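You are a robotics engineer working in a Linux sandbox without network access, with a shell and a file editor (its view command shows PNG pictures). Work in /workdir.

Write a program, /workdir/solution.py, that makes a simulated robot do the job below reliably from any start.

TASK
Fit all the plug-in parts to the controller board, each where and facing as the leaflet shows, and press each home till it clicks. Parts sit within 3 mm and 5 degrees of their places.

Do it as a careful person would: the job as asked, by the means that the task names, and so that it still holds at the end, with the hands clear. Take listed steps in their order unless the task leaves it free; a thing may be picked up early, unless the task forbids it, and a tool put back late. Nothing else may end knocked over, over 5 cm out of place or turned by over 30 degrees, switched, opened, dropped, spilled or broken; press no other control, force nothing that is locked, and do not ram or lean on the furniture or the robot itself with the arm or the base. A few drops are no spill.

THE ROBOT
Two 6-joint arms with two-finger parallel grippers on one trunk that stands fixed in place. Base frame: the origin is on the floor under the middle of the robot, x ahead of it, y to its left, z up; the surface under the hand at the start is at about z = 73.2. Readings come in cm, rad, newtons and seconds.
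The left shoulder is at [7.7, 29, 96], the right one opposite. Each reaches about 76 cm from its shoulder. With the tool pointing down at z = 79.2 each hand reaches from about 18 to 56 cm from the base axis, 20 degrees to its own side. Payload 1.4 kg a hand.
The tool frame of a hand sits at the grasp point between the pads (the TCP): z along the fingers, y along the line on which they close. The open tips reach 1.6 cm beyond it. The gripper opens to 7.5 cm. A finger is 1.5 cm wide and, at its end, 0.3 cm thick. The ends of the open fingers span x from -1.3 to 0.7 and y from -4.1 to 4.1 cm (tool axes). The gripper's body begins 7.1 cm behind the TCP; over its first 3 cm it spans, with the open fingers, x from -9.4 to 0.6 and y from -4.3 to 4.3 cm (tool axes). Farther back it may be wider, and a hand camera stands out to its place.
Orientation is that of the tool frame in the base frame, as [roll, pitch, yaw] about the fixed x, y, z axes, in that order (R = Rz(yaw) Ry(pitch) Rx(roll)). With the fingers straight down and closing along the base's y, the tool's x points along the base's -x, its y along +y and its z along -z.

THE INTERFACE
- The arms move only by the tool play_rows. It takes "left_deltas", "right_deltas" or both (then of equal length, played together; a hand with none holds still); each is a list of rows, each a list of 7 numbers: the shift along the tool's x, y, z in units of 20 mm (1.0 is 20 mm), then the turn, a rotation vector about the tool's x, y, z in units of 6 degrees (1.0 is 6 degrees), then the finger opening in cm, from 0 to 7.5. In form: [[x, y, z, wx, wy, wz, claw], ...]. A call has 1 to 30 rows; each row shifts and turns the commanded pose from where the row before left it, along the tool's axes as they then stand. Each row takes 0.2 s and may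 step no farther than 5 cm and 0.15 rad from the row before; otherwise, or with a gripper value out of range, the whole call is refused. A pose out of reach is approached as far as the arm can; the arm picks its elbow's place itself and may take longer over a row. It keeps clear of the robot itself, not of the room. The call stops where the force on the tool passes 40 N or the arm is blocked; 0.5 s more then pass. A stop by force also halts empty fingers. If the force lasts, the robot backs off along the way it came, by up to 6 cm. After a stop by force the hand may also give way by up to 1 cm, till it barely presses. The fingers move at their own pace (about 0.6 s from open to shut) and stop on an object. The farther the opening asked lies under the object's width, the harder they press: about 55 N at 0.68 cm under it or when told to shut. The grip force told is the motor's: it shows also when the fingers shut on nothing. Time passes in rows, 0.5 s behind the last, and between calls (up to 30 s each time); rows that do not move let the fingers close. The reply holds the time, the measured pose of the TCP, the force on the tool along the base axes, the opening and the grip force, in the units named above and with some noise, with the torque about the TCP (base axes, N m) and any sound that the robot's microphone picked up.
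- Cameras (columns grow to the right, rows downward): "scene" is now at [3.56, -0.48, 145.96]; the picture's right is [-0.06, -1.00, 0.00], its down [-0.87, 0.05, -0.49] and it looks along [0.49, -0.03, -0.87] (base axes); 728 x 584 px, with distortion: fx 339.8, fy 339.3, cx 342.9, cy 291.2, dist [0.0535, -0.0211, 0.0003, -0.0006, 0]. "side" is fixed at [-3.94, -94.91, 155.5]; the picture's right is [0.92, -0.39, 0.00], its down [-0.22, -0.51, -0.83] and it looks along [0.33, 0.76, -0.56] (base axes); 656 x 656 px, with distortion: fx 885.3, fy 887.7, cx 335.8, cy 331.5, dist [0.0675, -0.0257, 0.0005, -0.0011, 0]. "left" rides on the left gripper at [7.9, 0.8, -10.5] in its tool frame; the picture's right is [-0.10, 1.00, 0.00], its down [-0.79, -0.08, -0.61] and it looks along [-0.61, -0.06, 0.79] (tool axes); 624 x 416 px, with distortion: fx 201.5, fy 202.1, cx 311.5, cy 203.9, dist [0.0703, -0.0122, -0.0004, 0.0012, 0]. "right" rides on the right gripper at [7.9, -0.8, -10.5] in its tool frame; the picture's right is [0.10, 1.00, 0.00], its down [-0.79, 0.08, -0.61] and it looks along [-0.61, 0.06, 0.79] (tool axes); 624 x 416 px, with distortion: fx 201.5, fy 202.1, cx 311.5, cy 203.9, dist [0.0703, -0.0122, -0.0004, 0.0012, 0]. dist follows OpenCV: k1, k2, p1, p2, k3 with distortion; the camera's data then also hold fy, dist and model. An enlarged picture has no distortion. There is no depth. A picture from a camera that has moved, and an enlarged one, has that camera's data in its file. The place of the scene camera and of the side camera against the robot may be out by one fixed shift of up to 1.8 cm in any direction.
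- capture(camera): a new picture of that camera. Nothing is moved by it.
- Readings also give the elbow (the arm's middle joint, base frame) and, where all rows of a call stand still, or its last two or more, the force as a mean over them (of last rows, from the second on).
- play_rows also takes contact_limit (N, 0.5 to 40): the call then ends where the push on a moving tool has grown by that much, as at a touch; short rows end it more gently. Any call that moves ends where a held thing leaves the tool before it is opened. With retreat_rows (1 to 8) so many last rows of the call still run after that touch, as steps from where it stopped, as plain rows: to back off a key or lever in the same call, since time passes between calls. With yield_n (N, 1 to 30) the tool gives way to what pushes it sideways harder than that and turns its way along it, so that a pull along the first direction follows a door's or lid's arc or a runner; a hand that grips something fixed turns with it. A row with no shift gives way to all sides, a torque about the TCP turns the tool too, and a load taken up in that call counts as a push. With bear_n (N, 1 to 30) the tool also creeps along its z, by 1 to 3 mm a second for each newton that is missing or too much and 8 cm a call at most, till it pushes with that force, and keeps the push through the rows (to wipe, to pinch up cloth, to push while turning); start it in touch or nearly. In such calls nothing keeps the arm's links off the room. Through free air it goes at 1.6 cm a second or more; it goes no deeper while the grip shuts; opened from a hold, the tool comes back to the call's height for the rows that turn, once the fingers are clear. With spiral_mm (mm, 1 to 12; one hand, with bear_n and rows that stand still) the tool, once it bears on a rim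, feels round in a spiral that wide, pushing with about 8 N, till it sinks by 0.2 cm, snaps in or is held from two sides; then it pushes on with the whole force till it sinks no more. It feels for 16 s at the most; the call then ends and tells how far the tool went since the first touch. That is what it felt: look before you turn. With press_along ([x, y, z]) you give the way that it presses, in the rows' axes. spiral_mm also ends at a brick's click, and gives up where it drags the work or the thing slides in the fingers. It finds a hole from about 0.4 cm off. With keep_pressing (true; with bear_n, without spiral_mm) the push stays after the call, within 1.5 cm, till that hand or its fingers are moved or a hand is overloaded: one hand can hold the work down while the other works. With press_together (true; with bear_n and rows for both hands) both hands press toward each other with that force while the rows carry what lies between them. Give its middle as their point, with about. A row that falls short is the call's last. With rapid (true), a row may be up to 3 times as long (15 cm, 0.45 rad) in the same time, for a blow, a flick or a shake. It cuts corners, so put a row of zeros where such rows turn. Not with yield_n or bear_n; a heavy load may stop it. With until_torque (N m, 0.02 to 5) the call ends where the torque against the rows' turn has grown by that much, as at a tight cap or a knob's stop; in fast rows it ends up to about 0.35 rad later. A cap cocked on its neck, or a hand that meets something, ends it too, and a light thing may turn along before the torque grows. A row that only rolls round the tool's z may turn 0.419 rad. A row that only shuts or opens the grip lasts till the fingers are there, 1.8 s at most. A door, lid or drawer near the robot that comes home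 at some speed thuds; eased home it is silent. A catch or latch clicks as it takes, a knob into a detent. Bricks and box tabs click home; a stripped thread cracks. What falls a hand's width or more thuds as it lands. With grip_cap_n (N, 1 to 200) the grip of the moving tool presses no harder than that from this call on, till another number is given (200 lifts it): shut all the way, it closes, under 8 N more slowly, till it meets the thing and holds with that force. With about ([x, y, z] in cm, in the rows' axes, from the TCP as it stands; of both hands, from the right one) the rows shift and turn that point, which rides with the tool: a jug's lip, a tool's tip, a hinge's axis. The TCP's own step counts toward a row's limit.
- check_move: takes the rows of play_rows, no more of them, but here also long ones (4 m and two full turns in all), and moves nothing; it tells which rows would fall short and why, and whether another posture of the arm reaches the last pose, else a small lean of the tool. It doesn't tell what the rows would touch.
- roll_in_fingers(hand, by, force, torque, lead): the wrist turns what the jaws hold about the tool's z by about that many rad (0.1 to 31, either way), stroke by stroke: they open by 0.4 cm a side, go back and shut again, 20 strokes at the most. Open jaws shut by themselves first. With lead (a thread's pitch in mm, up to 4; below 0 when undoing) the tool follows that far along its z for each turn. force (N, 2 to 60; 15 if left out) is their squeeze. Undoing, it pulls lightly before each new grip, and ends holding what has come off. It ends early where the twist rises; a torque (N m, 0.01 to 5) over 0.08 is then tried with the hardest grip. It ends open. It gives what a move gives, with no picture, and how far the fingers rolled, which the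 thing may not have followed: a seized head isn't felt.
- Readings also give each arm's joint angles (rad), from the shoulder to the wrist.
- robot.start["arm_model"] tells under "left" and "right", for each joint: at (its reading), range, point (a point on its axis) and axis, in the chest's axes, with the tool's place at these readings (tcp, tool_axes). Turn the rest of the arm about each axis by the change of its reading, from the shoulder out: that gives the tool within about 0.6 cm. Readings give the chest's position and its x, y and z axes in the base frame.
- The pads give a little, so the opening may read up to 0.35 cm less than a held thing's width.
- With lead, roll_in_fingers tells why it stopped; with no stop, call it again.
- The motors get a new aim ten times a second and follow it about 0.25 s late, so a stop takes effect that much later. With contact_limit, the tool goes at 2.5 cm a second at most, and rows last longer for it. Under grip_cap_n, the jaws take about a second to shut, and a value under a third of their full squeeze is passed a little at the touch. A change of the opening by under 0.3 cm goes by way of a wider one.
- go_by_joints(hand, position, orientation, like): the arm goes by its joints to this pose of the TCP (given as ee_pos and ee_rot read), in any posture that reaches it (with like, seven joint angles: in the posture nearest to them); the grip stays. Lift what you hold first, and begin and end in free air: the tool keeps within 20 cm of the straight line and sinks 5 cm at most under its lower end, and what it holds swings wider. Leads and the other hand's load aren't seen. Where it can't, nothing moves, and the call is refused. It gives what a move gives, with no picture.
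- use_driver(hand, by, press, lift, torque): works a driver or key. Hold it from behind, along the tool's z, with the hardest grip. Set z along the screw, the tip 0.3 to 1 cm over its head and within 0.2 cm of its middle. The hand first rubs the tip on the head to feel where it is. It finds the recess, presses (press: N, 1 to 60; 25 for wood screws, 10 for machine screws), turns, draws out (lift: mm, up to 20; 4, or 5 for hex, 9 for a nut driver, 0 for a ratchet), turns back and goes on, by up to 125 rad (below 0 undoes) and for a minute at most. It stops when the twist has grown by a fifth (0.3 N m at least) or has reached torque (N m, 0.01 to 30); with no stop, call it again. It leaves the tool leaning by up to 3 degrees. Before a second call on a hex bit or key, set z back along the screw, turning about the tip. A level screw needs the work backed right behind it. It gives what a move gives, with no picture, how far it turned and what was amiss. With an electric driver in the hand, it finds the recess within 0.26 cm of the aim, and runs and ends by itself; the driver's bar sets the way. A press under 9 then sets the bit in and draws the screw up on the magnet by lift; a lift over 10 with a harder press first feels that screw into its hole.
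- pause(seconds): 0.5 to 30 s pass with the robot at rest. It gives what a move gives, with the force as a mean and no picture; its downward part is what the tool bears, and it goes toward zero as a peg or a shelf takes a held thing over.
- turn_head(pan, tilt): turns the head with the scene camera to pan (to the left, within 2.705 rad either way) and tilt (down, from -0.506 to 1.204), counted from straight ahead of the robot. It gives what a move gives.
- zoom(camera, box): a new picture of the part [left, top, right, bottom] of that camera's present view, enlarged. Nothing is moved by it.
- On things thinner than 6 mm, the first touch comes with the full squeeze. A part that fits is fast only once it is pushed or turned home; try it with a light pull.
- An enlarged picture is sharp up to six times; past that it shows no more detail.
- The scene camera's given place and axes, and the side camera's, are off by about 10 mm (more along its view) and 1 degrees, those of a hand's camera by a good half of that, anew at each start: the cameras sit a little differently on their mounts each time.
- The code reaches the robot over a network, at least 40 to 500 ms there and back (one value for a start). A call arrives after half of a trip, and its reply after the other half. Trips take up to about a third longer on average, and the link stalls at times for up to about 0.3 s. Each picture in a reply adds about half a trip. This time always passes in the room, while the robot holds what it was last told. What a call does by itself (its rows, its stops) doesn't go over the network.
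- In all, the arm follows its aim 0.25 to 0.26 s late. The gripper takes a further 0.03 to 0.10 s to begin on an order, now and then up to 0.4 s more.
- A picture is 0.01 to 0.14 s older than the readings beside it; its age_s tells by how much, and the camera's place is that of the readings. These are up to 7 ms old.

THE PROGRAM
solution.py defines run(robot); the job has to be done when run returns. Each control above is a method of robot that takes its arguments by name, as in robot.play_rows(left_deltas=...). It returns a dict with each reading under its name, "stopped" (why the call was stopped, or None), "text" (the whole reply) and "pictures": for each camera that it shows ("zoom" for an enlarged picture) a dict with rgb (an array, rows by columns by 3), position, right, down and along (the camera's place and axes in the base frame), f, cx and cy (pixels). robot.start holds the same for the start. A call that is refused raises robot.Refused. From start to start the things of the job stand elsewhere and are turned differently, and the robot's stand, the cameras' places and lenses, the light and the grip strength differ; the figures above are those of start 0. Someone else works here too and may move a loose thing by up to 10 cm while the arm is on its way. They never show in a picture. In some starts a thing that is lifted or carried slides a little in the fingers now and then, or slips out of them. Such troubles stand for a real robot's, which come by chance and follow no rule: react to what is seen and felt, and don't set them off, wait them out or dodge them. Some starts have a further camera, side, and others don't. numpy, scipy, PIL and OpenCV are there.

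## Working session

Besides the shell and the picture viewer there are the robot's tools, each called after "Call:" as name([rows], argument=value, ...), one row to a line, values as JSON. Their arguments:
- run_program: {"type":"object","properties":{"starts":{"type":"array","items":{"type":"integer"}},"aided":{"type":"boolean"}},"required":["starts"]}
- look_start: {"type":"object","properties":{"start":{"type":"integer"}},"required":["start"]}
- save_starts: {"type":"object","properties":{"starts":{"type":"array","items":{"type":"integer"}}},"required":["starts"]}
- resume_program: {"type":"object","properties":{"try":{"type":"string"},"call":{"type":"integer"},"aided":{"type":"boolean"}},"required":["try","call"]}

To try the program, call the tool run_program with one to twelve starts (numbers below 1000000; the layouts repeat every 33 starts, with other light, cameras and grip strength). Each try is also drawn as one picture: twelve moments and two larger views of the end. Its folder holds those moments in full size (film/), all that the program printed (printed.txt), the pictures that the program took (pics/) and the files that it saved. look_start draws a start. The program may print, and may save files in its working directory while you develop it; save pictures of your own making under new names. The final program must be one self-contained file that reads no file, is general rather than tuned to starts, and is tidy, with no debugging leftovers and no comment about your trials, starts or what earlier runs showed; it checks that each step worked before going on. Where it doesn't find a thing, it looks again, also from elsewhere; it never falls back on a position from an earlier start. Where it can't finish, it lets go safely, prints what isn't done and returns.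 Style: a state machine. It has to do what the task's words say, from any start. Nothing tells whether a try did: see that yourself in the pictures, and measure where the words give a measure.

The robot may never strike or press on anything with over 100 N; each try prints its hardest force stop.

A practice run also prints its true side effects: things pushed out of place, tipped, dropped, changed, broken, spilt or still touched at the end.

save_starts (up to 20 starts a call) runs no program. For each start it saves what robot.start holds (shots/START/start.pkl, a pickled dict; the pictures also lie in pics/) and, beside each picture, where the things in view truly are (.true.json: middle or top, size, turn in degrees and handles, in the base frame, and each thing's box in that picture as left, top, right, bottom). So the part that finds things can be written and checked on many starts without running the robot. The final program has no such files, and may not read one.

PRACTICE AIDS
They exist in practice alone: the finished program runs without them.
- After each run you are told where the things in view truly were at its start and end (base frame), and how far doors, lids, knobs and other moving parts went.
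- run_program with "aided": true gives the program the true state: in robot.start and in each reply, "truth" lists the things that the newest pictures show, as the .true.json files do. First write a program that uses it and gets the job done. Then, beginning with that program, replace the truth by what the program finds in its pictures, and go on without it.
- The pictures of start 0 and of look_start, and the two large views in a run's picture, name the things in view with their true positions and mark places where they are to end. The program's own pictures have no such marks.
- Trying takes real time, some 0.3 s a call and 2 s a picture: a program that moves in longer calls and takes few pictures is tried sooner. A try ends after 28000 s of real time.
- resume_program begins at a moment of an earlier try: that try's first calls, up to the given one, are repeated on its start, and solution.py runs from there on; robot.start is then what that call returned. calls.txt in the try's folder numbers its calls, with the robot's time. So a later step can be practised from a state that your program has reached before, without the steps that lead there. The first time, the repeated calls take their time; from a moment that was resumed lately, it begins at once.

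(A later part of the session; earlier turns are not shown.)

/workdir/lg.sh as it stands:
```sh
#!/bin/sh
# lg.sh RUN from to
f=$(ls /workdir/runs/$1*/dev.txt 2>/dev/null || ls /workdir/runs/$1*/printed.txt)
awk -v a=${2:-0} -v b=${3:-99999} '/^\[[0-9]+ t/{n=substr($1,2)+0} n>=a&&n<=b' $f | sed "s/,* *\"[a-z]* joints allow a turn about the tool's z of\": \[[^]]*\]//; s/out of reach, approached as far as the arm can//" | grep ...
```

```bash
cd /workdir && cat src/finder.py && cat src/scene.py
```

```text
from scene import *

# ---------------------------------------------------------------- finding a part in a picture

ANY_SHADE, UPPER_SHADE, SIDE_SHADE = np.array([(0.3, 1.2), (1.9, 1.0), (0.7, 0.55)], np.float32)
SUNK = 1.1
BLACK, WHITE = MATERIAL_INDEX["black"], MATERIAL_INDEX["white"]


def likeness(misfit):
    return 1 / (1 + (misfit / 1.1) ** 3)


def render(model, T, C, rays):
    """The depth along each ray and the look of what it meets: twice the material, plus one on an upper face."""
    depth, hit, face = model.cast(C, rays)
    upper = T[2, face // 2] * (2 * (face % 2) - 1) > 0.6
    return depth, np.where(hit >= 0, 2 * model.material[hit] + upper, -1)


class Evidence:
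    """For a grid over part of a picture: how much better each material explains it than what is known to be there."""

    def __init__(self, picture, camera, low, high, step, known, distance):
        self.picture, self.camera, self.step = picture, camera, step
        self.uv = grid(low, high, step)
        self.rays = picture.rays(self.uv)
        self.rgb = sum(picture.sample(self.uv + 0.25 * step * np.array(d)) for d in ((1, 1), (1, -1), (-1, 1), (-1, -1))) / 4
        self.depth, look = np.full(self.uv.shape[:2], np.inf), np.full(self.uv.shape[:2], -1)
        self.blind = ~picture.inside(self.uv) | (self.rgb.max(2) < 1)
        for thing in known:
            C = inv(camera) @ thing.T
            near = within(picture, thing.model, C, self.uv)
            if near.any():
                depth, looks = render(thing.model, thing.T, C, self.rays[near])
                look[near] = np.where(depth < self.depth[near], looks, look[near])
                self.depth[near] = np.minimum(depth, self.depth[near])
                self.blind[near] |= np.isfinite(depth) & thing.rough
        for blocker, C in picture.blockers:
            self.blind |= np.isfinite(blocker.depths(C, self.rays.reshape(-1, 3))).reshape(self.blind.shape)
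        around = self.surroundings(picture.f / distance)
        self.bounce = 0.65 + 0.35 * around[0] / (around[0] @ GREY + 1)[..., None]
        self.usual = np.max([likeness(1.7 * tint_misfit(self.rgb, colour, ANY_SHADE, 0.2)) for colour in around], axis=0)
        self.usual = np.maximum(self.usual, self.stripes(distance))
        self.usual[cv2.erode((look >= 0).astype(np.uint8), np.ones((3, 3))) > 0] = 0
        for k in np.unique(look[look >= 0]):
            near = cv2.dilate((look == k).astype(np.uint8), np.ones((3, 3))) > 0
            shade = SHADES[k // 2] * (1 if k % 2 else SIDE_SHADE)
            misfit = tint_misfit(self.rgb[near], COLOURS[k // 2], shade, 0.25)
            self.usual[near] = np.maximum(self.usual[near], likeness(misfit * (1.5 if k % 2 else 0.9)))
        self.foam, self.gains = look == 2 * MATERIAL_INDEX["pink"] + 1, {}

    def surroundings(self, pixels_per_cm):
        """The prevailing colours at three places around each point."""
        picture = self.picture
        if picture.backdrop is None:
            shrink = int(pixels_per_cm / 3) + 1
            small = np.minimum(picture.image[shrink // 2::shrink, shrink // 2::shrink], 255).astype(np.uint8)
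            padded = cv2.copyMakeBorder(small, *[20] * 4, cv2.BORDER_REFLECT)
            picture.backdrop = cv2.medianBlur(padded, 27)[20:-20, 20:-20].astype(np.float32), shrink
        small, shrink = picture.backdrop
        return [cv2.remap(small, (self.uv / shrink + side).astype(np.float32), None, cv2.INTER_LINEAR,
                          borderMode=cv2.BORDER_REPLICATE) for side in ((0, 3), (6, -4), (-6, -4))]

    def stripes(self, distance):
        """How well each point is explained as part of a long seam or edge of the table."""
        V = inv(self.camera)
        P = self.rays * np.minimum((TABLE_GUESS - self.camera[2, 3]) / np.minimum(self.rays @ self.camera[2, :3], -1e-3),
                                   3 * distance)[..., None]
        best = 0
        for axis in V[:3, :2].T:
            ends = [self.picture.sample(self.picture.project(P + d * axis)) for d in (-9.0, 9.0)]
            best = np.maximum(best, np.minimum(*(likeness(1.7 * tint_misfit(self.rgb, c, ANY_SHADE, 0.2)) for c in ends)))
        return best

    def gain(self, material, upper):
        if (material, upper) not in self.gains:
            colour = COLOURS[material] if upper else COLOURS[material] * self.bounce
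            like = likeness(tint_misfit(self.rgb, colour, SHADES[material] * (UPPER_SHADE if upper else SIDE_SHADE)))
            self.gains[material, upper] = np.where(self.blind, 0, like - np.maximum(self.usual, 0.3)).astype(np.float32)
        return self.gains[material, upper]

    def surplus(self, material):
        return np.maximum(np.maximum(self.gain(material, 0), self.gain(material, 1)), 0)


def spots(evidence, kind, shares, distance, allowed, count):
    """The pixels around which patches of a part's size and of these colours are left unexplained."""
    sigma = 0.4 * kind.model.radius * evidence.picture.f / distance / evidence.step
    amount = 1.0
    for material, share in shares.items():
        surplus = evidence.surplus(material) * allowed
        patches = cv2.GaussianBlur(surplus, (0, 0), sigma) - cv2.GaussianBlur(surplus, (0, 0), 2.5 * sigma)
        amount = amount * (np.maximum(patches, 0) + 0.005) ** (share ** 0.5 / sum(s ** 0.5 for s in shares.values()))
    found, least = [], max(0.1 * amount.max(), 0.012)
    while len(found) < count and amount.max() > least:
        v, u = np.unravel_index(amount.argmax(), amount.shape)
        found.append(evidence.uv[v, u])
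        cv2.circle(amount, (int(u), int(v)), int(2.4 * sigma), 0, -1)
    return found


class Sighting:
    """A part's pose in the base frame, with how well its areas and its edges agree with the picture."""

    def __init__(self, T, areas, edges):
        self.T, self.areas, self.edges, self.score = T, areas, edges, areas + edges


class Search:
    """The search for one kind of part around a pixel, in every way that it can lie."""

    def __init__(self, kind, picture, camera, pixel, bench, known):
        self.kind, self.model, self.picture, self.camera, self.known = kind, kind.model, picture, camera, known
        self.ray = camera[:3, :3] @ picture.rays(pixel)
        distance = (bench.table + 1.5 - camera[2, 3]) / self.ray[2]
        self.cell = self.model.radius ** 0.7 / 17
        self.play = int(0.45 * self.model.radius / self.cell)
        step = self.cell * picture.f / distance
        half = (1.45 * self.model.radius / self.cell + self.play + 4) * step
        self.seen = Evidence(picture, camera, pixel - half, pixel + half, step, known, distance)
        self.gains = np.zeros((2 * len(MATERIALS) + 1,) + self.seen.depth.shape, np.float32)
        for m in np.unique(self.model.material):
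            self.gains[2 * m:2 * m + 2] = self.seen.gain(m, 0), self.seen.gain(m, 1)
        self.gains[-1] = -0.5 * self.seen.surplus(kind.colour)
        if kind.colour == BLACK:
            level, visible = self.seen.rgb.mean(2), ~self.seen.blind
            for upper, dark in enumerate((45, 85)):
                light = np.clip(level / dark - 1, 0, 0.5) * visible
                self.gains[2 * BLACK + upper] = np.clip(self.gains[2 * BLACK + upper], -0.15, 0.15) - cv2.erode(light, np.ones((5, 5)))
                self.gains[2 * WHITE + upper] = np.maximum(self.gains[2 * WHITE + upper], 1.5 * light - 0.5 * visible)
            self.gains[-1] = -0.25 * self.seen.surplus(BLACK) - 0.5 * self.seen.surplus(WHITE)
        a, b, c = self.model.high - self.model.low
        self.area = (a * b + b * c + a * c) / 3
        self.floors = self.find_floors(bench)

    def on_ray(self, z, ray=None):
        ray = self.ray if ray is None else ray
        return self.camera[:3, 3] + ray * (z - self.camera[2, 3]) / ray[2]

    def find_floors(self, bench):
        """The heights of the surfaces that the part may lie on here."""
        around = grid((-0.8, -0.8), (0.9, 0.9), 0.2).reshape(-1, 2)
        floors = []
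        for z in bench.table + np.array([0.0, 0.8, Bench.FOAM_HEIGHT, BOARD_HEIGHT, BOARD_HEIGHT + 0.9]):
            heights = np.concatenate([bench.relief.at(self.on_ray(z + h)[:2] + around) for h in (0.3, 1.2)])
            if np.mean(np.abs(heights - z) < 0.25) > 0.08:
                floors.append(z)
        return [(z, z > bench.table + 1.2) for z in floors or [bench.table]]

    def rate(self, T, play):
        """How well the areas agree at the best small shift of the pose T, and the pose so shifted."""
        seen, C = self.seen, inv(self.camera) @ T
        corners = (self.picture.project(apply(C, self.model.outline)) - seen.uv[0, 0]) / seen.step
        limits = np.array(seen.depth.shape[::-1]) - play
        (u0, v0), (u1, v1) = (np.clip(c, play, limits).astype(int) for c in (corners.min(0) - 2, corners.max(0) + 4))
        if min(u1 - u0, v1 - v0) < 3:
            return -1.0, T
        depth, look = (a.reshape(v1 - v0, -1) for a in render(self.model, T, C, seen.rays[v0:v1, u0:u1].reshape(-1, 3)))
        v, u = np.nonzero(cv2.dilate((look >= 0).astype(np.uint8), np.ones((5, 5))))
        look, depth = look[v, u], np.where(look >= 0, depth, 0)[v, u]
        shifts = grid((-play, -play), (play + 1, play + 1), 2 if play > 3 else 1).reshape(-1, 2)
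        v, u = v + v0 + shifts[:, 1:], u + u0 + shifts[:, :1]
        scores = (self.gains[look, v, u] * (depth < seen.depth[v, u] + 0.05)).sum(1) * self.cell ** 2 / self.area
        middle = apply(C, self.model.centre)
        ray = self.picture.rays(self.picture.project(middle) + seen.step * shifts[scores.argmax()])
        middle = apply(T, self.model.centre)
        return scores.max(), shifted(T, self.on_ray(middle[2], self.camera[:3, :3] @ ray) - middle)

    def lying(self, R, floor, ray=None):
        """The pose with the turn R, its middle on the ray and its lowest point on the floor."""
        z = floor - ((self.model.corners - self.model.centre) @ R[2]).min()
        return pose(R, self.on_ray(z, ray) - R @ self.model.centre)

    def climb(self, score, T, floor):
        for step in (0.2, 0.2, 0.2, 0.1, 0.1):
            ray = apply(T, self.model.centre) - self.camera[:3, 3]
            tries = [self.rate(self.lying(rot(s * step * axis) @ T[:3, :3], floor, ray), 2) for axis in np.eye(3) for s in (-1, 1)]
            score, T = max(tries + [(score + 0.01, T)], key=lambda t: t[0])
        return T

    def polish(self, T, firm):
        """Fit the edges from the pose T on; firm keeps its tilt."""
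        picture, V = self.picture, inv(self.camera)
        blockers, picture.blockers = picture.blockers, picture.blockers + [
            (thing.model, V @ thing.T) for thing in self.known
            if np.linalg.norm(thing.middle - T[:3, 3]) < thing.model.radius + self.model.radius + 2]
        tilt, first = 0.03 if firm else 0.2, max(2.5, 1.8 * self.seen.step)
        got = fit(self.model, [(picture, self.camera)], T, (first, 0.7 * first, 2.5, 2, 2),
                  (T, information((tilt, tilt, 0.5), (2, 2, 0.15 if firm else 0.4))), max(2.5, self.seen.step))
        picture.blockers = blockers
        return Sighting(got.T, self.rate(got.T, 0)[0], got.support * min(1.0, got.count / 40))

    def best(self, keep=5):
        """The best sightings, the best one first."""
        tries = []
        for k, rest in enumerate(self.kind.rests):
            floors = [z for z, _ in self.floors] + [z - SUNK for z, soft in self.floors if soft and k == 0]
            for floor in floors:
                for yaw in np.arange(0, math.pi * (1 if self.kind.reversible and abs(rest[2, 2]) > 0.9 else 2), math.pi / 9):
                    tries.append((*self.rate(self.lying(rz(yaw) @ rest, floor), self.play), floor))
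        tries.sort(key=lambda t: -t[0])
        chosen = []
        for score, T, floor in tries:
            if len(chosen) < keep and all(angle_between(T, c[1]) > 0.6 or abs(floor - c[2]) > 0.5 for c in chosen):
                chosen.append((*self.rate(T, 2), floor))
        found = [self.polish(T, True) for _, T, _ in chosen]
        if max(s.edges for s in found) < 0.7:
            for sighting in (self.polish(self.climb(*c), False) for c in chosen):
                sighting.score -= 0.06
                found.append(sighting)
        return sorted(found, key=lambda s: -s.score)


class Sweep:
    """The search for several parts all over a picture."""

    SURE, DOUBTFUL = 1.08, 0.6

    def __init__(self, picture, camera, bench, known, distance):
        self.picture, self.camera, self.bench, self.distance = picture, camera, bench, distance
        self.known, self.tried = bench.things + known, []
        step = max(2, round(0.15 * picture.f / distance))
        self.seen = Evidence(picture, camera, np.zeros(2), picture.size, step, self.known, distance)
        rays = self.seen.rays @ camera[:3, :3].T
        P = camera[:3, 3] + rays * (bench.table - camera[2, 3]) / np.minimum(rays[..., 2:], -1e-3)
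        x, y, _ = np.moveaxis(apply(inv(bench.board.T), P), 2, 0)
        self.allowed = (np.abs(x) < 52) & (y > -23) & (P[..., 0] < 78)

    def claim(self, thing):
        self.known.append(thing)
        C = inv(self.camera) @ thing.T
        near = within(self.picture, thing.model, C, self.seen.uv)
        self.allowed[near] &= ~np.isfinite(thing.model.depths(C, self.seen.rays[near]))

    def confirm(self, part):
        """Whether a part is still seen in its pose."""
        V, distance = inv(self.camera), np.linalg.norm(part.middle - self.camera[:3, 3])
        search = Search(part.kind, self.picture, self.camera, self.picture.project(apply(V, part.middle)), self.bench, self.known)
        start = self.camera @ best_shift(part.model, self.picture, V @ part.T, 0.6 * self.picture.f / distance, 3.0)
        sighting = search.polish(start, True)
        if sighting.score < 0.95 or angle_between(sighting.T, part.T) > 0.2:
            return False
        self.claim(part)
        return True

    def pixels(self, kind, thorough):
        """Where to search for a kind of part; for a drab one in the foams first."""
        plain = [{m: 1.0} for m in kind.shares if m != BLACK]
        tries = [(shares, self.allowed, 4) for shares in plain] if thorough else [(kind.shares, self.allowed, 3)]
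        if kind.drab and not thorough:
            tries.insert(0, (plain[0], self.allowed & self.seen.foam, 1))
        for shares, allowed, count in tries:
            for pixel in spots(self.seen, kind, shares, self.distance, allowed, count):
                if not any(k is kind and np.linalg.norm(p - pixel) < 4 * self.seen.step for k, p in self.tried):
                    self.tried.append((kind, pixel))
                    yield pixel

    def sightings(self, part, thorough):
        for pixel in self.pixels(part.kind, thorough):
            sighting = Search(part.kind, self.picture, self.camera, pixel, self.bench, self.known).best(4)[0]
            middle = apply(sighting.T, part.model.centre)
            if sighting.T[2, 2] > 0.95:
                sighting.score += 0.2 if self.bench.in_foam(middle) else 0.06
            if all(np.linalg.norm(middle - p) > 1.2 for p in part.ghosts):
                yield sighting

    def find(self, parts):
        """Set the poses of the parts that are seen; gives those that are not."""
        missing, doubtful = sorted(parts, key=lambda part: (part.kind.drab, -part.model.radius)), []
        for thorough in (False, True):
            for part in list(missing):
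                for sighting in self.sightings(part, thorough):
                    if sighting.score > self.SURE + 0.2 * part.kind.drab:
                        part.T, part.score = sighting.T, sighting.score
                        self.claim(part)
                        missing.remove(part)
                        break
                    doubtful.append((sighting, part.kind))
        for sighting, kind in sorted(doubtful, key=lambda d: -d[0].score):
            part, middle = next((p for p in missing if p.kind is kind), None), apply(sighting.T, kind.model.centre)
            taken = any(np.linalg.norm(thing.middle - middle) < 1.5 for thing in self.known if isinstance(thing, Part))
            if part is not None and sighting.score > self.DOUBTFUL and not taken:
                part.T, part.score = sighting.T, sighting.score
                self.claim(part)
                missing.remove(part)
        return missing
from arms import *

# ---------------------------------------------------------------- the bench as the head's camera shows it

TABLE_GUESS = 73.2
SURVEY_F = 1650.0


def stitch(tiles):
    """One picture from enlarged pictures that share a camera pose."""
    spans = np.array([[-t.c / t.f, (t.size - 1 - t.c) / t.f] for t in tiles]) * SURVEY_F
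    centre = -np.floor(spans[:, 0].min(0))
    width, height = (np.ceil(spans[:, 1].max(0)) + centre + 1).astype(int)
    rgb = np.zeros((height, width, 3), np.uint8)
    for t in tiles:
        s = SURVEY_F / t.f
        M = np.column_stack([s * np.eye(2), centre - s * t.c])
        seen = cv2.warpAffine(np.ones(t.rgb.shape[:2], np.uint8), M, (width, height), flags=cv2.INTER_NEAREST) > 0
        rgb[seen] = cv2.warpAffine(t.rgb, M, (width, height), flags=cv2.INTER_CUBIC, borderMode=cv2.BORDER_REPLICATE)[seen]
    return Picture(rgb, SURVEY_F, *centre, tiles[0].T)


def from_above(picture, camera, z, low, high, cell):
    """The picture laid onto the level plane z: rows go along the base's x, columns along its y."""
    x, y = np.meshgrid(*(np.arange(a, b, cell) + cell / 2 for a, b in zip(low, high)), indexing="ij")
    return picture.sample(picture.project(apply(inv(camera), np.stack([x, y, np.full_like(x, z)], -1))))


def find_board(picture):
    """The board's fitted pose in the camera's frame."""
    low, cell, z = np.array([15.0, -45.0]), 0.3, TABLE_GUESS + BOARD_HEIGHT
    rgb = from_above(picture, picture.T, z, low, (70, 45), cell)
    green = ((rgb[..., 1] > 1.6 * rgb[..., 0]) & (rgb[..., 1] > 1.25 * rgb[..., 2])).astype(np.float32)
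    x, y = np.meshgrid(*[np.arange(-45, 46) * cell] * 2, indexing="ij")
    found = []
    for yaw in np.radians(np.arange(-180, 0, 4)):
        beyond = np.maximum(np.abs(x * math.cos(yaw) + y * math.sin(yaw)) - 9, np.abs(y * math.cos(yaw) - x * math.sin(yaw)) - 6.1)
        shape = np.where(beyond < -1.2, 0.4, np.where(beyond < 0, 1.0, -1.0 * (beyond < 1.5)))
        score = cv2.filter2D(green, -1, shape.astype(np.float32), borderType=cv2.BORDER_CONSTANT)
        found.append((score.max(), yaw, low + cell * (np.array(np.unravel_index(score.argmax(), score.shape)) + 0.5)))
    _, yaw, middle = max(found, key=lambda f: f[0])
    tries = [find_near(BOARD, picture, inv(picture.T) @ pose(rz(yaw + turn), (*middle, z)), 24, (-0.04, 0, 0.04),
                       information(0.03, 2.0), 4.0) for turn in (0, math.pi)]
    return max(tries, key=lambda f: f.support)


def white_gains(picture, C):
    """The colour gains that bring the board's white parts to their usual shade; None if too few are in view."""
    uv = grid(np.zeros(2), picture.size, 3).reshape(-1, 2)
    uv = uv[within(picture, BOARD, C, uv)]
    rays = picture.rays(uv)
    depth, hit, face = BOARD.cast(C, rays)
    white = (hit >= 0) & (BOARD.material[hit] == MATERIAL_INDEX["white"]) & (face == 5)
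    white[white] = ~picture.hidden(rays[white] * depth[white, None])
    if white.sum() < 40:
        return None
    u, v = uv[white].astype(int).T
    rgb = picture.rgb[v, u].astype(float)
    level = rgb.sum(1)
    return 200 / np.median(rgb[(level >= np.percentile(level, 55)) & (level <= np.percentile(level, 90))], axis=0)


def grid(low, high, step):
    return np.stack(np.meshgrid(*(np.arange(a, b, step) for a, b in zip(low, high))), -1)


def within(picture, model, C, uv):
    corners = picture.project(apply(C, model.outline))
    return np.all((uv >= corners.min(0)) & (uv <= corners.max(0)), axis=-1)


class Relief:
    """A map of the greatest height over each spot of the table."""

    LOW, SHAPE, CELL = np.array([5.0, -68.0]), (820, 1360), 0.1

    def __init__(self, heights):
        self.heights, self.grown = heights, {}

    def with_things(self, things):
        heights = self.heights.copy()
        for thing in things:
            window, tops = thing.tops()
            np.maximum(heights[window], tops, out=heights[window])
        return Relief(heights)

    def heights_at(self, x, y, margin=0.0):
        """The greatest height within a margin of each spot."""
        if margin not in self.grown:
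            n = 2 * round(margin / self.CELL) + 1
            self.grown[margin] = cv2.dilate(self.heights, cv2.getStructuringElement(cv2.MORPH_ELLIPSE, (n, n))).ravel()
        rows, columns = (np.clip((v - float(low)) / self.CELL, 0, n - 1).astype(np.int32)
                         for v, low, n in zip((x, y), self.LOW, self.SHAPE))
        return self.grown[margin][rows * self.SHAPE[1] + columns]

    def at(self, P, margin=0.0):
        return self.heights_at(P[..., 0], P[..., 1], margin)


class Thing:
    """A model at a pose T; that of a rough thing tells only what room it takes, not how it looks."""

    def __init__(self, model, T, rough=False):
        self.model, self.T, self.rough, self.mapped = model, T, rough, (None,)

    @property
    def middle(self):
        return apply(self.T, self.model.centre)

    def tops(self):
        """The window of the relief map that the thing covers, and its heights there."""
        if self.mapped[0] is not self.T:
            cells = (apply(self.T, self.model.outline)[:, :2] - Relief.LOW) / Relief.CELL
            low, high = (np.clip(c, 0, Relief.SHAPE).astype(int) for c in (cells.min(0), cells.max(0) + 1))
            spots = Relief.LOW + (grid(low, high, 1).transpose(1, 0, 2) + 0.5) * Relief.CELL
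            eye = self.middle + (0, 0, 500)
            rays = np.concatenate([(spots - eye[:2]) / 500, -np.ones(spots.shape[:2] + (1,))], -1)
            depth = self.model.depths(shifted(self.T, -eye), rays.reshape(-1, 3)).reshape(spots.shape[:2])
            self.mapped = self.T, np.s_[low[0]:high[0], low[1]:high[1]], (eye[2] - depth).astype(np.float32)
        return self.mapped[1:]


class Part(Thing):
    """A plug-in part. T is None while its place is unknown. Ghosts are places where it was wrongly thought to be.
    A failed grasp is an arm and a family of grasps, a failed pass two families."""

    def __init__(self, kind):
        super().__init__(kind.model, None)
        self.kind, self.score, self.moves = kind, 0.0, 0
        self.ghosts, self.failed_grasps, self.failed_passes = [], [], []


class Bench:
    """What stands still: the table, the board, and the foams, trays and leaflets around it."""

    FOAM_HEIGHT, CLUTTER_HEIGHT, LEAFLET_LEAN, CELL = 1.5, 3.0, 0.32, 0.2

    def __init__(self, picture, camera, board):
        self.board, self.table = Thing(BOARD, board), board[2, 3] - BOARD_HEIGHT
        self.view = picture, camera
        r, g, b = np.moveaxis(self.from_above(self.FOAM_HEIGHT), 2, 0)
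        self.foams = self.blocks((r > 1.22 * g) & (r < 1.7 * g) & (b > g) & (r > 120), "pink", 100, self.FOAM_HEIGHT)
        self.others = (self.blocks((r > 2.2 * g) & (r > 2.2 * b) & (g < 1.4 * b), "red", 25, self.CLUTTER_HEIGHT) +
                       self.blocks((g > 2.2 * b) & (r > g) & (r < 1.45 * g), "yellow", 17, self.CLUTTER_HEIGHT) +
                       self.leaflets())
        self.things = [self.board] + self.foams + self.others
        self.relief = Relief(np.full(Relief.SHAPE, self.table, np.float32)).with_things(self.things)

    def in_foam(self, point):
        return any(np.all(np.abs(apply(inv(foam.T), point)[:2]) < foam.model.high[:2]) for foam in self.foams)

    def from_above(self, height):
        high = Relief.LOW + np.array(Relief.SHAPE) * Relief.CELL
        return from_above(*self.view, self.table + height, Relief.LOW, high, self.CELL)

    def regions(self, mask, least_area):
        """The corners (base frame) of the hulls around a mask's large regions."""
        mask = cv2.morphologyEx(mask.astype(np.uint8), cv2.MORPH_OPEN, np.ones((3, 3)))
        outlines = cv2.findContours(mask, cv2.RETR_EXTERNAL, cv2.CHAIN_APPROX_SIMPLE)[0]
        return [Relief.LOW + (cv2.approxPolyDP(cv2.convexHull(c), 1.0, True)[:, 0, ::-1] + 0.5) * self.CELL
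                for c in outlines if cv2.contourArea(c) * self.CELL ** 2 > least_area]

    def blocks(self, mask, material, least_area, height):
        found = []
        for corners in self.regions(mask, least_area):
            middle, size, turn = cv2.minAreaRect(corners.astype(np.float32))
            if middle[0] > self.board.T[0, 3] - 18 and max(size) < 30:
                model = Model([box(0, 0, size[0] + self.CELL, size[1] + self.CELL, 0, height, material)])
                found.append(Thing(model, pose(rz(math.radians(turn)), (*middle, self.table)), material != "pink"))
        return found

    def leaflets(self):
        rgb = self.from_above(0)
        found = []
        for corners in self.regions((rgb.min(2) > 110) & (np.ptp(rgb, axis=2) < 0.13 * rgb.max(2)), 60):
            edges = [(a, b) for a, b in zip(corners, np.roll(corners, 1, axis=0))
                     if abs(b[1] - a[1]) > 1.5 * abs(b[0] - a[0]) and self.board.T[0, 3] < (a[0] + b[0]) / 2 < corners[:, 0].mean()]
            if edges:
                a, b = sorted(max(edges, key=lambda e: abs(e[1][1] - e[0][1])), key=lambda p: -p[1])
                T = pose(rz(math.atan2(b[1] - a[1], b[0] - a[0])), (*a, self.table))
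                along, behind = ((corners - a) @ T[:2, :2]).T
                along = along[np.abs(behind) < 1.0]
                model = Model([(along.min() - 0.2, along.max() + 0.2, -0.3, 1.1, 0, 29, "white")])
                found.append(Thing(model, T @ pose(rx(-self.LEAFLET_LEAN)), True))
        return found
```

```bash
cd /workdir && cat src/things.py && cat ls.sh mkdev.sh build.py tmp/ed.py
```

```text
from vision import *

# ---------------------------------------------------------------- the board and its parts
# Axes of the board and of a fitted part: x to the right, y to the back, z up.
# The board's origin is the middle of its top; a part's is the middle of its pins' ends.

BOARD_HEIGHT = 2.06
DRIVER_PLACES = (-4.5, -1.5, 1.5, 4.5)


def box(x, y, width, depth, z0, z1, material, weight=1.0):
    return x - width / 2, x + width / 2, y - depth / 2, y + depth / 2, z0, z1, material, weight


def socket(x, y, width, depth, height, slot_width, slot_depth, material):
    wall_x, wall_y = (width - slot_width) / 2, (depth - slot_depth) / 2
    return ([box(x, y + s * (depth - wall_y) / 2, width, wall_y, 0, height, material) for s in (-1, 1)] +
            [box(x + s * (width - wall_x) / 2, y, wall_x, slot_depth, 0, height, material) for s in (-1, 1)])


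def board_model():
    boxes = [box(0, 0, 18.0, 12.28, -0.16, 0, "pcb"), box(0, -0.25, 20.9, 14.8, -BOARD_HEIGHT, -1.26, "steel", 0)]
    for s in (-1, 1):
        boxes += [box(11.6 * s, -0.25, 2.3, 2.4, -BOARD_HEIGHT, -1.7, "steel", 0),
                  box(11.75 * s, -0.25, 0.9, 0.9, -1.7, -1.35, "silver", 0), box(7.0 * s, 3.62, 1.41, 1.41, 0, 1.16, "white")]
        boxes += socket(-5.0, -0.374 + 0.888 * s, 5.07, 0.548, 0.79, 4.77, 0.17, "white")
    for x, colour in zip(DRIVER_PLACES, ("blue", "blue", "blue", "purple")):
        for s, material in ((-1, "red"), (1, colour)):
            boxes += socket(x + 0.638 * s, 3.62, 0.544, 2.256, 0.785, 0.19, 1.89, material)
    boxes.append(box(0.8, -0.27, 1.72, 2.3, 0, 1.06, "white"))
    boxes += socket(5.805, -0.366, 2.8, 0.64, 1.34, 2.53, 0.26, "white")
    for x, width, material in ((-6.6, 2.366, "green"), (-3.41, 1.859, "orange"), (-0.505, 1.343, "grey")):
        boxes += socket(x, -4.576, width, 1.027, 1.064, width - 0.342, 0.685, material)
    for x in (3.0, 6.407):
        boxes += socket(x, -4.566, 1.865, 0.526, 0.86, 1.55, 0.21, "white") + [box(x, -4.566, 0.3, 0.21, 0, 0.86, "white")]
    return Model(boxes)


def driver_model(colour):
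    boxes = [box(0, 0, 1.515, 2.03, 0.86, 1.015, colour), (-0.7575, -0.425, -1.015, 1.015, 1.015, 1.15, "red"),
             box(0.15, 0, 1.1, 1.38, 1.015, 1.34, colour)]
    boxes += [box(0.15 + 0.2465 * i, 0, 0.114, 1.38, 1.34, 2.32, colour) for i in range(-2, 3)]
    for s, material in ((-1, "red"), (1, "black")):
        boxes.append(box(0.635 * s, 0, 0.25, 2.03, 0.61, 0.86, material))
        boxes += [box(0.635 * s, 0.254 * (i - 3.5), 0.064, 0.064, 0, 0.61, "gold", 0.4) for i in range(8)]
    return Model(boxes)


def processor_model():
    boxes = [box(0, 0, 5.1, 2.11, 0.87, 1.03, "blue"), (-2.01, 0.78, -0.83, 0.83, 1.03, 1.79, "silver"),
             (1.12, 2.44, -0.8, 0.8, 1.03, 1.22, "white")]
    for s in (-1, 1):
        boxes.append(box(0, 0.889 * s, 4.85, 0.25, 0.62, 0.87, "black"))
        boxes += [box(0.254 * (i - 9), 0.889 * s, 0.064, 0.064, 0, 0.62, "gold", 0.3) for i in range(19)]
    return Model(boxes)


def relay_model():
    return Model([box(0, 0, 1.53, 2.25, 0.92, 3.4, "yellow"), box(0, 0.735, 1.35, 0.543, 3.3, 3.404, "black"),
                  box(0, -0.63, 0.5, 0.08, 0, 0.92, "gold", 0.5)] +
                 [box(0.407 * s, 0.59, 0.08, 0.467, 0, 0.92, "gold", 0.5) for s in (-1, 1)])


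def card_model():
    return Model([box(0, 0, 2.4, 0.206, 0, 3.2, "black"), (-1.045, 1.045, -0.107, 0, 1.35, 3.09, "white")])


def plug_model(poles, colour):
    boxes = [box(0, 0, 0.5 * poles + 0.09, 1.48, 0.79, 2.05, colour), box(0, 0.14, 0.5 * poles - 0.06, 0.61, 0, 0.79, colour)]
    for x in 0.5 * (np.arange(poles) - (poles - 1) / 2):
        boxes += [box(x, 0.332, 0.345, 0.52, 2.0, 2.054, "black"), box(x, -0.74, 0.3, 0.04, 1.43, 1.72, "silver", 0.1)]
    return Model(boxes)


def fuse_model(colour):
    return Model([box(0, 0, 1.87, 0.39, 0.68, 1.8, colour), box(0, 0, 1.9, 0.48, 1.8, 1.93, colour)] +
                 [box(0.48 * s, 0, 0.51, 0.065, 0, 0.68, "silver") for s in (-1, 1)])


def bridge_model():
    boxes = [box(0, 0, 15.4, 4.35, 2.77, 3.12, "orange")]
    for s in (-1, 1):
        boxes += [box(7.0 * s, 0, 1.3, 2.15, 0.92, 2.77, "orange"), box(7.0 * s, 0, 0.5, 0.5, 0, 0.92, "orange", 0.3),
                  box(2.61 * s, 0, 3.93, 3.93, 3.12, 4.08, "black")]
    return Model(boxes)


def resting_turns(model):
    """The turns that lay a model on each side on which it can lie."""
    volumes = (model.hi - model.lo).prod(1)
    middle = volumes @ (model.lo + model.hi) / 2 / volumes.sum()
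    planes = ConvexHull(model.corners).equations
    gaps = -(planes[:, :3] @ middle + planes[:, 3])
    downs = [np.array([0.0, 0.0, -1.0])]
    for k in np.argsort(gaps):
        down = planes[k, :3]
        if (gaps[k] * planes[:, :3] @ down - gaps).max() < 1e-6 and max(down @ d for d in downs) < 0.98:
            downs.append(down)
    return [tool_frame(-down, np.eye(3)[1 if abs(down[1]) < 0.7 else 2]).T for down in downs]


class Kind:
    """A kind of part: its shape, how deep it goes into its socket and where it may be gripped.

    A grip is a box (x0, x1, y0, y1, z0, z1) and the axes along which the fingers may close on it.
    give is about how far it sinks into its socket under a light push."""

    def __init__(self, name, model, depth, grips, reversible=False, give=0.07):
        self.name, self.model, self.depth, self.grips = name, model, depth, grips
        self.reversible, self.give = reversible, give
        areas = np.sort(model.hi - model.lo, axis=1)[:, 1:].prod(1)
        shares = np.bincount(model.material, areas) / areas.sum()
        self.colour = shares.argmax()
        self.shares = {m: share for m, share in enumerate(shares) if share > 0.07}
        self.drab = np.ptp(COLOURS[self.colour]) < 20
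        self.rests = resting_turns(model)
        self.feet = model.corners[model.corners[:, 2] < 0.01]
        self.stands = np.ptp(self.feet[:, 1]) > 0.55


def driver_kind(colour):
    return Kind(colour + " driver", driver_model(colour), 0.61,
                [((-0.4, 0.7, -0.69, 0.69, 1.15, 2.32), (0, 1)), ((-0.7575, 0.7575, -1.015, 1.015, 0.55, 1.1), (0, 1))])


def plug_kind(poles, colour):
    half = 0.25 * poles + 0.045
    return Kind(colour + " plug", plug_model(poles, colour), 0.8, [((-half, half, -0.74, 0.74, 0.79, 2.05), (0, 1))])


def fuse_kind(colour):
    return Kind(colour + " fuse", fuse_model(colour), 0.68, [((-0.95, 0.95, -0.24, 0.24, 0.68, 1.93), (0, 1))], True)


BOARD = board_model()
STANDOFFS = np.array([(8.5 * s, 5.65 * t) for s in (-1, 1) for t in (-1, 1)])
KINDS = {kind.name: kind for kind in (
    driver_kind("blue"), driver_kind("purple"),
    Kind("processor", processor_model(), 0.62,
         [((-2.01, 0.78, -0.83, 0.83, 1.03, 1.79), (1,)), ((-2.0, 2.0, -1.055, 1.055, 0.55, 1.03), (1,)),
          ((-2.55, 2.55, -1.055, 1.055, 0.85, 1.05), (0,))]),
    Kind("relay", relay_model(), 0.92, [((-0.765, 0.765, -1.125, 1.125, 0.92, 3.4), (0, 1))]),
    Kind("card", card_model(), 1.15, [((-1.2, 1.2, -0.107, 0.107, 0.0, 3.2), (0, 1))], give=0.35),
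    plug_kind(4, "green"), plug_kind(3, "orange"), plug_kind(2, "grey"), fuse_kind("red"), fuse_kind("green"),
    Kind("bridge", bridge_model(), 0.92,
         [((-5.2, 5.2, -2.175, 2.175, 2.77, 3.12), (1,))] +
         [((x - 1.965, x + 1.965, -1.965, 1.965, low, 4.08), (axis,)) for x in (-2.61, 2.61) for low, axis in ((3.12, 1), (2.77, 2))],
         True, give=0.18))}

# The leaflet's steps in their order: the place's name, the part, and where its origin ends on the board.
STEPS = (
    ("X", "blue driver", (-4.5, 3.62, 0.175)), ("Y", "blue driver", (-1.5, 3.62, 0.175)),
    ("Z", "blue driver", (1.5, 3.62, 0.175)), ("E", "purple driver", (4.5, 3.62, 0.175)),
    ("CPU", "processor", (-5.0, -0.374, 0.17)), ("HEAT", "relay", (0.8, -0.32, 0.14)),
    ("CARD", "card", (5.805, -0.366, 0.19)), ("POWER", "green plug", (-6.6, -4.716, 0.26)),
    ("BED", "orange plug", (-3.41, -4.716, 0.26)), ("FAN", "grey plug", (-0.505, -4.716, 0.26)),
    ("10 A", "red fuse", (3.0, -4.566, 0.18)), ("30 A", "green fuse", (6.407, -4.566, 0.18)),
    ("posts", "bridge", (0.0, 3.62, 0.24)))


def board_with(steps):
    """The board's model with the parts of these steps in their places, less their pins."""
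    boxes = list(BOARD.boxes)
    for _, name, place in steps:
        boxes += [(*(np.array(b[:6]) + np.repeat(place, 2)), *b[6:]) for b in KINDS[name].model.boxes if b[5] > KINDS[name].depth]
    return Model(boxes)


# ---------------------------------------------------------------- the gripper (tool axes)

TIP = 1.6
# Sections through a finger: z, the least and the greatest x, and its thickness behind the pad.
FINGER = ((1.6, -0.63, 0.45, 0.3), (0.0, -1.94, 0.5, 0.51), (-1.4, -3.2, 0.54, 0.74), (-3.5, -5.5, 0.6, 1.6),
          (-4.6, -9.4, 0.65, 2.4), (-5.7, -9.4, 0.7, 2.6))
# The outline of a finger as the hand's own camera sees it.
FINGER_OUTLINE = np.array([(-2.41, 0, -0.7), (-1.94, 0, 0), (-1.43, 0, 0.6), (-0.61, 0, 1.58), (0.32, 0, 1.6),
                           (0.4, 0.13, 1.6), (0.4, 0.24, 1.6), (0.45, 0.3, 1.39), (0.5, 0.51, 0),
                           (0.54, 0.74, -1.38), (0.6, 1.59, -3.5)])


class Hull:
    """The convex hull of some points, grown by a margin."""

    def __init__(self, points, margin=0.0):
        planes = np.unique(ConvexHull(points).equations.round(4), axis=0)
        self.normals, self.levels = planes[:, :3], margin - planes[:, 3]

    def depths(self, C, rays):
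        room = self.levels - self.normals @ inv(C)[:3, 3]
        rate = rays @ C[:3, :3] @ self.normals.T
        reach = room / np.where(np.abs(rate) < 1e-9, 1e-9, rate)
        near, far = np.where(rate < 0, reach, 0).max(1), np.where(rate >= 0, reach, np.inf).min(1)
        return np.where(near < far, near, np.inf)

    def gap(self, x, y, z):
        """About how far points lie outside."""
        gap = -np.inf
        for (a, b, c), level in zip(self.normals.tolist(), self.levels.tolist()):
            gap = np.maximum(gap, a * x + b * y + c * z - level)
        return gap


def finger_hulls(side):
    corners = [[(x, side * y, z) for x in (x0, x1) for y in (0, thick)] for z, x0, x1, thick in FINGER]
    return [Hull(sum(corners[:3], []), 0.04), Hull(sum(corners[2:4], []), 0.1), Hull(sum(corners[3:], []), 0.1)]


def finger_section(z):
    """A finger's least and greatest x and its thickness at z."""
    table = np.array(FINGER)[::-1]
    return [np.interp(z, table[:, 0], table[:, k]) for k in (1, 2, 3)]


def finger_points(levels, spacing):
    """Points on both fingers, as x, y, z and the side (-1 or 1) to which they move with the opening."""
    points = []
    for z in levels:
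        x0, x1, thick = finger_section(z)
        points += [(x, side * y, z, side) for x in np.linspace(x0, x1, int((x1 - x0) / spacing) + 2)
                   for y in (0, thick) for side in (-1, 1)]
    return np.array(points, np.float32)


def ring(x, z, radius):
    return np.array([(x + radius * math.cos(a), radius * math.sin(a), z) for a in np.arange(8) * math.pi / 4])


FINGER_HULLS = {side: finger_hulls(side) for side in (-1, 1)}
PALM = np.array([(x, y, z) for x in np.linspace(-9.4, 0.7, 7) for y in np.linspace(-4.5, 4.5, 6) for z in (-5.7, -8.5)])
WRIST = np.vstack([ring(-4.4, -12, 2.9), ring(-4.4, -16.5, 4.5), ring(-4.4, -21, 4.5)])
CAMERA_BLOCK = np.vstack([(6.7, -2.2, -13.2) + CORNERS * (3.0, 4.4, 3.2), [(3.5, -1.5, -9.5), (3.5, 1.5, -9.5)]])
BODY_HULLS = [Hull(points, 0.1) for points in (PALM, WRIST, CAMERA_BLOCK)]
TIP_POINTS = finger_points((1.6, 1.25, 0.8, 0.3, -0.4, -1.4), 0.42)
BODY_POINTS = np.vstack([finger_points((-2.4, -3.5, -4.6), 1.6),
                         np.pad(np.vstack([PALM, WRIST, CAMERA_BLOCK]), ((0, 0), (0, 1)))]).astype(np.float32)
CAMERA_PLACE = np.array([7.9, 0.0, -10.5])


def gripper_hulls(T, width):
    """The hulls of a gripper at a pose, each with its own pose."""
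    return [(hull, T) for hull in BODY_HULLS] + [(hull, T @ pose(None, (0, side * width / 2, 0)))
                                                 for side in (-1, 1) for hull in FINGER_HULLS[side]]
#!/bin/sh
# short log
/workdir/lg.sh $1 $2 $3 | grep -v 'creep\|reach \| board \|push\|check every\|HEARD snap\|\] lift\|\] grasp\|\] decide\|\] inspect\|\] find_parts\|\] look_around\|\] recover\|\] straddle\|\] hand_over\|\] set_on\|\] verify' | sed 's/  */ /g; s/ r[0-9]*\]/]/'
#!/bin/sh
# usage: mkdev.sh "args of dev.main"
cat > /workdir/solution.py <<EOT
import sys
sys.path.insert(0,'/workdir/src')
import dev
def run(robot):
    dev.main(robot,$1)
EOT
"""Concatenates src into one self-contained file: python build.py [out]"""
import sys,re
out=sys.argv[1] if len(sys.argv)>1 else 'solution.py'
parts=[]
for name in 'geom vision things arms scene finder plan moves job'.split():
    text=open('/workdir/src/%s.py'%name).read()
    text=re.sub(r'^from \w+ import \*\n+','',text)
    parts.append(text.strip('\n'))
open(out,'w').write('\n\n\n'.join(parts)+'\n')
def sub(fn,*pairs):
    s=open('/workdir/src/'+fn).read()
    for a,b in zip(pairs[::2],pairs[1::2]):
        assert s.count(a)==1,(fn,s.count(a),a)
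        s=s.replace(a,b)
    open('/workdir/src/'+fn,'w').write(s)
def between(fn,a,b,new):
    s=open('/workdir/src/'+fn).read()
    assert s.count(a)==1,(fn,s.count(a),a)
    i=s.index(a);j=s.index(b,i) if b else len(s)
    open('/workdir/src/'+fn,'w').write(s[:i]+new+s[j:])
```

```bash
cd /workdir && ls runs | grep 035 && ./ls.sh 035_start47 20 330 | grep -v extra | cut -c1-170 | head -120
```

```text
035_start33
035_start34
035_start35
035_start38
035_start41
035_start42
035_start44
035_start47
 blue driver [22.8 23.8 73.8] tilt 94 yaw -179 score 1.11
 blue driver [48. 25.2 74.3] tilt 1 yaw -143 score 1.37
 blue driver [55.8 30.9 74.3] tilt 0 yaw 177 score 1.33
 purple driver [36.2 7.9 75.2] tilt 0 yaw -49 score 1.08
 processor [43.3 7.3 74.2] tilt 177 yaw 49 score 1.15
 relay [24.2 39.7 73.9] tilt 90 yaw 159 score 1.89
 card [39.2 27.9 75.1] tilt 1 yaw -91 score 1.29
 green plug [ 49.2 -27.3 74.1] tilt 0 yaw -158 score 1.47
 orange plug [ 37.7 -40.8 73.9] tilt 90 yaw -160 score 1.54
 grey plug [ 19.6 -26.6 74.1] tilt 1 yaw 148 score 1.29
 red fuse [ 43.7 -23.2 73.3] tilt 87 yaw -74 score 1.50
 green fuse [ 43. -15.8 73.3] tilt 87 yaw -104 score 1.74
 bridge [ 24.9 -10.2 75.4] tilt 1 yaw 132 score 1.33
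[33 t61] approach bridge
 plan 17.1 r y-15- tip[0.18, 0.0, 2.66] pass > y-150- tip[2.8, 0.0, 3.1] gap 0.76 2.6 [40. 2. 92.]
 #35 locate 1.47 [ 0.8 -0.7 0.2] [ 0.01 -0.03 -0.26]
 plan 17.1 r y-15- tip[0.18, 0.0, 2.66] pass > y-150- tip[2.8, 0.0, 3.1] gap 0.76 2.6 [40. 2. 92.]
[38 t91] loosen bridge
 stroke [ 7.11 -9.53 3.52] yaw 59 w 4.3 tq -0.06
 #41 hold 0.65 w4.30 [ 0.3 -10.2 0. ] [-0.06 -0.01 0.24]
 next 14.1 r y-30- tip[0.23, -0.02, 2.87] pass > y-165- tip[-4.15, 0.0, 3.23] gap 0.94 4.3 [40. 2. 93.]
[41 t94] meet bridge
 #43 hold 0.64 w4.30 [ 0.1 -11.4 0.1] [-0.07 0.02 0.14]
[45 t106] take bridge
 #46 passed 0.90 [ 0.7 0.1 -0.2] [ 0.32 -0.01 -0.01]
 #48 passed 0.90 [ 0.1 -0.2 -0.2] [ 0.04 -0.05 0.1 ]
 #55 hold 0.91 w4.30 [ 0.6 -0.2 0.4] [-0.14 -0.02 0.41]
 next 10.3 l y-165- tip[-4.18, -0.02, 2.96] put [44. -5. 77.]
[55 t120] put_down bridge
[60 t132] approach purple driver
 plan 10.5 l x-15- tip[0.15, 0.31, 1.37] put [20. -3. 73.]
 #62 locate 1.13 [0.8 0.4 0.1] [-0.11 0.12 -0.17]
 plan 10.6 l x-15- tip[0.15, 0.31, 1.46] put [20. -3. 73.]
[65 t144] loosen purple driver
 stroke [-9.15 4.11 0.6 ] yaw 146 w 0.99 tq -0.13
 stroke [-8.96 4.35 0.62] yaw 117 w 1.0 tq 0.39
 stroke [-9.5 3.59 0.49] yaw 146 w 0.99 tq -0.22
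 stroke [-9.33 4.09 0.62] yaw 116 w 1.0 tq 0.29
 stroke [-9.71 3.42 0.64] yaw 146 w 0.99 tq -0.16
 stroke [-9.6 3.9 0.62] yaw 116 w 0.99 tq 0.3
 stroke [-9.98 3.08 0.64] yaw 147 w 0.99 tq -0.11
 stroke [-9.84 3.66 0.63] yaw 116 w 0.99 tq 0.27
 stroke [-11.5 -1. 1.16] yaw 147 w 0.99 tq -0.06
 stroke [-13.99 -2.95 1.92] yaw 113 w 0.99 tq 0.04
 #77 hold 0.75 w0.99 [ 0.3 0.5 -0.6] [ 0.04 -0.03 0.07]
 next 7.6 l x-15- tip[0.12, 0.34, 1.45] put [20. -3. 73.]
[77 t161] put_down purple driver
[82 t170] approach blue driver
 plan 0.8 l x+15- tip[0.15, -0.03, 1.37] fit
 #84 locate 1.20 [-0.7 0. 0.5] [ 0.31 -0.15 -0.27]
 plan 0.8 l x+15- tip[0.15, -0.03, 1.37] fit
 #89 hold 0.84 w0.99 [-0.5 0.2 0.1] [-0.12 -0.02 0.03]
 next 0.5 l x+15- tip[0.14, -0.1, 1.43] fit
[89 t185] align blue driver
 #91 hold 0.84 w0.99 [-0.1 0.2 -0. ] [-0.02 -0. 0.03]
 off [ 0.14 -0.33 1.78] [-0.4 0.2 -0.6] F [0. 0. 2.] e -0.06 
 #96 hold 0.84 w0.99 [-0.1 -0.3 -0.4] [ 0.01 -0. -0.01]
 TOUCH 0.86 [ 0. -0.01 -0.01] [ 0.3 -0.1 0.3] F [ 1. -1. 2.] e -0.04 
[96 t194] press blue driver
 #104 home 0.80 [-0. 0.9 -0. ] [ 0.02 -0.02 0.06]
Fitted the blue driver (X).
[104 t202] approach blue driver
 plan 1.0 l x+15- tip[0.15, -0.03, 1.37] fit
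 #106 locate 0.58 None
TROUBLE the blue driver isn't where it was
[118 t220] approach blue driver
 plan 9.5 l y-90+ tip[-0.26, 0.0, 0.28] pass > x+15- tip[0.15, -0.03, 1.96] gap 0.36 1.7 [37. 1. 85.]
 #120 locate 1.22 [-0.2 -0.3 -0.3] [-0.03 -0.04 -0.07]
 plan 9.5 l y-90+ tip[-0.26, 0.0, 0.28] pass > x+15- tip[0.15, -0.03, 1.96] gap 0.36 1.7 [37. 1. 85.]
 #128 hold 0.73 w1.95 [-0.4 -0.1 0.4] [-0.05 -0.03 0.04]
 next 5.4 l y-90+ tip[-0.37, 0.02, 0.23] pass > x+15- tip[0.15, 0.22, 1.96] gap 0.46 1.8 [37. 1. 85.]
[128 t247] meet blue driver
 #130 hold 0.60 w1.95 [-0.1 0.1 0.2] [-0.02 -0. 0.02]
[132 t258] take blue driver
 #133 passed 0.87 [-0.3 -0.9 0.1] [-0.1 0.04 0.14]
 #135 passed 0.83 [ 0.2 -0.1 0.1] [-0. -0.09 0.08]
 #142 hold 0.81 w1.01 [-0.3 0.1 0.2] [-0.07 -0.01 0.06]
 next 1.0 r x+15- tip[0.14, 0.17, 1.94] fit
[142 t272] align blue driver
 #144 hold 0.81 w0.98 [ 0. -0. 0.1] [-0.01 0. 0.03]
 off [-0.06 0.07 1.84] [-0.1 -0.1 -0.1] F [-4. -4. 0.] e -0.06 
 #149 hold 0.81 w0.98 [ 0.3 0.2 -0.2] [ 0.02 0. -0.02]
 TOUCH 0.54 [-0. 0.11 0.01] [-0.2 -0.6 -0.1] F [1. 1. 4.] e -0.02 
[149 t281] press blue driver
 #157 home 0.86 [-0.1 0.2 -0.1] [ 0.02 -0.02 0.04]
Fitted the blue driver (Y).
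[157 t290] search blue driver
[193 t385] search blue driver
[228 t480] search blue driver
[263 t575] search blue driver
[298 t673] search blue driver
```

```bash
cd /workdir && python view.py 035_start47 m.jpg 620 2 106 r106 && ls runs/035_start47/pics | sed -n 1,60p | tr '\n' ' '; python loc.py 035_start47 106
```

```text
000_left.json 000_left.png 000_right.json 000_right.png 000_scene.json 000_scene.png 000_side.json 000_side.png 004_zoom.json 004_zoom.png 005_zoom.json 005_zoom.png 006_zoom.json 006_zoom.png 007_zoom.json 007_zoom.png 008_zoom.json 008_zoom.png 009_zoom.json 009_zoom.png 010_zoom.json 010_zoom.png 011_zoom.json 011_zoom.png 014_zoom.json 014_zoom.png 016_zoom.json 016_zoom.png 019_zoom.json 019_zoom.png 022_zoom.json 022_zoom.png 024_zoom.json 024_zoom.png 027_zoom.json 027_zoom.png 031_zoom.json 031_zoom.png 033_zoom.json 033_zoom.png 036_zoom.json 036_zoom.png 038_zoom.json 038_zoom.png 043_zoom.json 043_zoom.png 051_zoom.json 051_zoom.png 054_zoom.json 054_zoom.png 057_zoom.json 057_zoom.png 060_zoom.json 060_zoom.png 068_zoom.json 068_zoom.png 077_zoom.json 077_zoom.png 095_zoom.json 095_zoom.png    a 0.01 e 0.53 s 0.54 [-2.  0.  4.] [ 0.34 -0.08 -0.17]
   a -0.11 e 0.38 s 0.27 [  4.  -1. 178.] [ 0.31 -0.05 -0.14]
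   a 0.02 e 0.24 s 0.26 [-103.   19.  -13.] [ 0.36  0.37 -0.2 ]
   a 0.03 e 0.30 s 0.33 [ 92. -14.  -4.] [ 0.26  0.56 -0.3 ]
   a 0.03 e 0.20 s 0.24 [  7. 172.  53.] [0.25 0.75 0.26]
   a 0.02 e 0.32 s 0.33 [-14.  -2.  -6.] [0.3  0.65 0.3 ]
   a -0.01 e 0.23 s 0.22 [  -9. -139.  108.] [ 0.29  0.51 -0.29]
   a 0.01 e 0.52 s 0.53 [-3.  0.  4.] [ 0.33 -0.09 -0.17]
   a 0.05 e 0.27 s 0.31 [-92.  12.  -3.] [ 0.36  0.32 -0.2 ]
   a 0.05 e 0.33 s 0.38 [ 80. -11.  -2.] [ 0.29  0.82 -0.1 ]
   a -0.01 e 0.20 s 0.20 [   4.  143. -108.] [ 0.26  0.57 -0.26]
   a -0.00 e 0.21 s 0.21 [ -6. 138. 109.] [ 0.27  0.37 -0.02]
   a -0.05 e 0.34 s 0.29 [-12.   1. -13.] [0.29 0.54 0.19]
   a 0.00 e 0.36 s 0.37 [ 1. -1.  4.] [ 0.29  0.54 -0.14]
   a 0.03 e 0.29 s 0.31 [-118.    8.   -6.] [ 0.31  0.14 -0.17]
   a -0.01 e 0.23 s 0.23 [   2. -139. -105.] [ 0.18  0.19 -0.09]
   a 0.03 e 0.21 s 0.25 [  -7. -175.  -37.] [0.23 0.55 0.2 ]
   a 0.00 e 0.28 s 0.28 [-177.   12.   -3.] [ 0.28  0.3  -0.19]
   a 0.05 e 0.51 s 0.56 [ 0.  1. -6.] [ 0.21 -0.02 -0.16]
   a 0.02 e 0.53 s 0.55 [ 0.  1. -7.] [ 0.19 -0.1  -0.28]
106 blue driver 0.58 None
```

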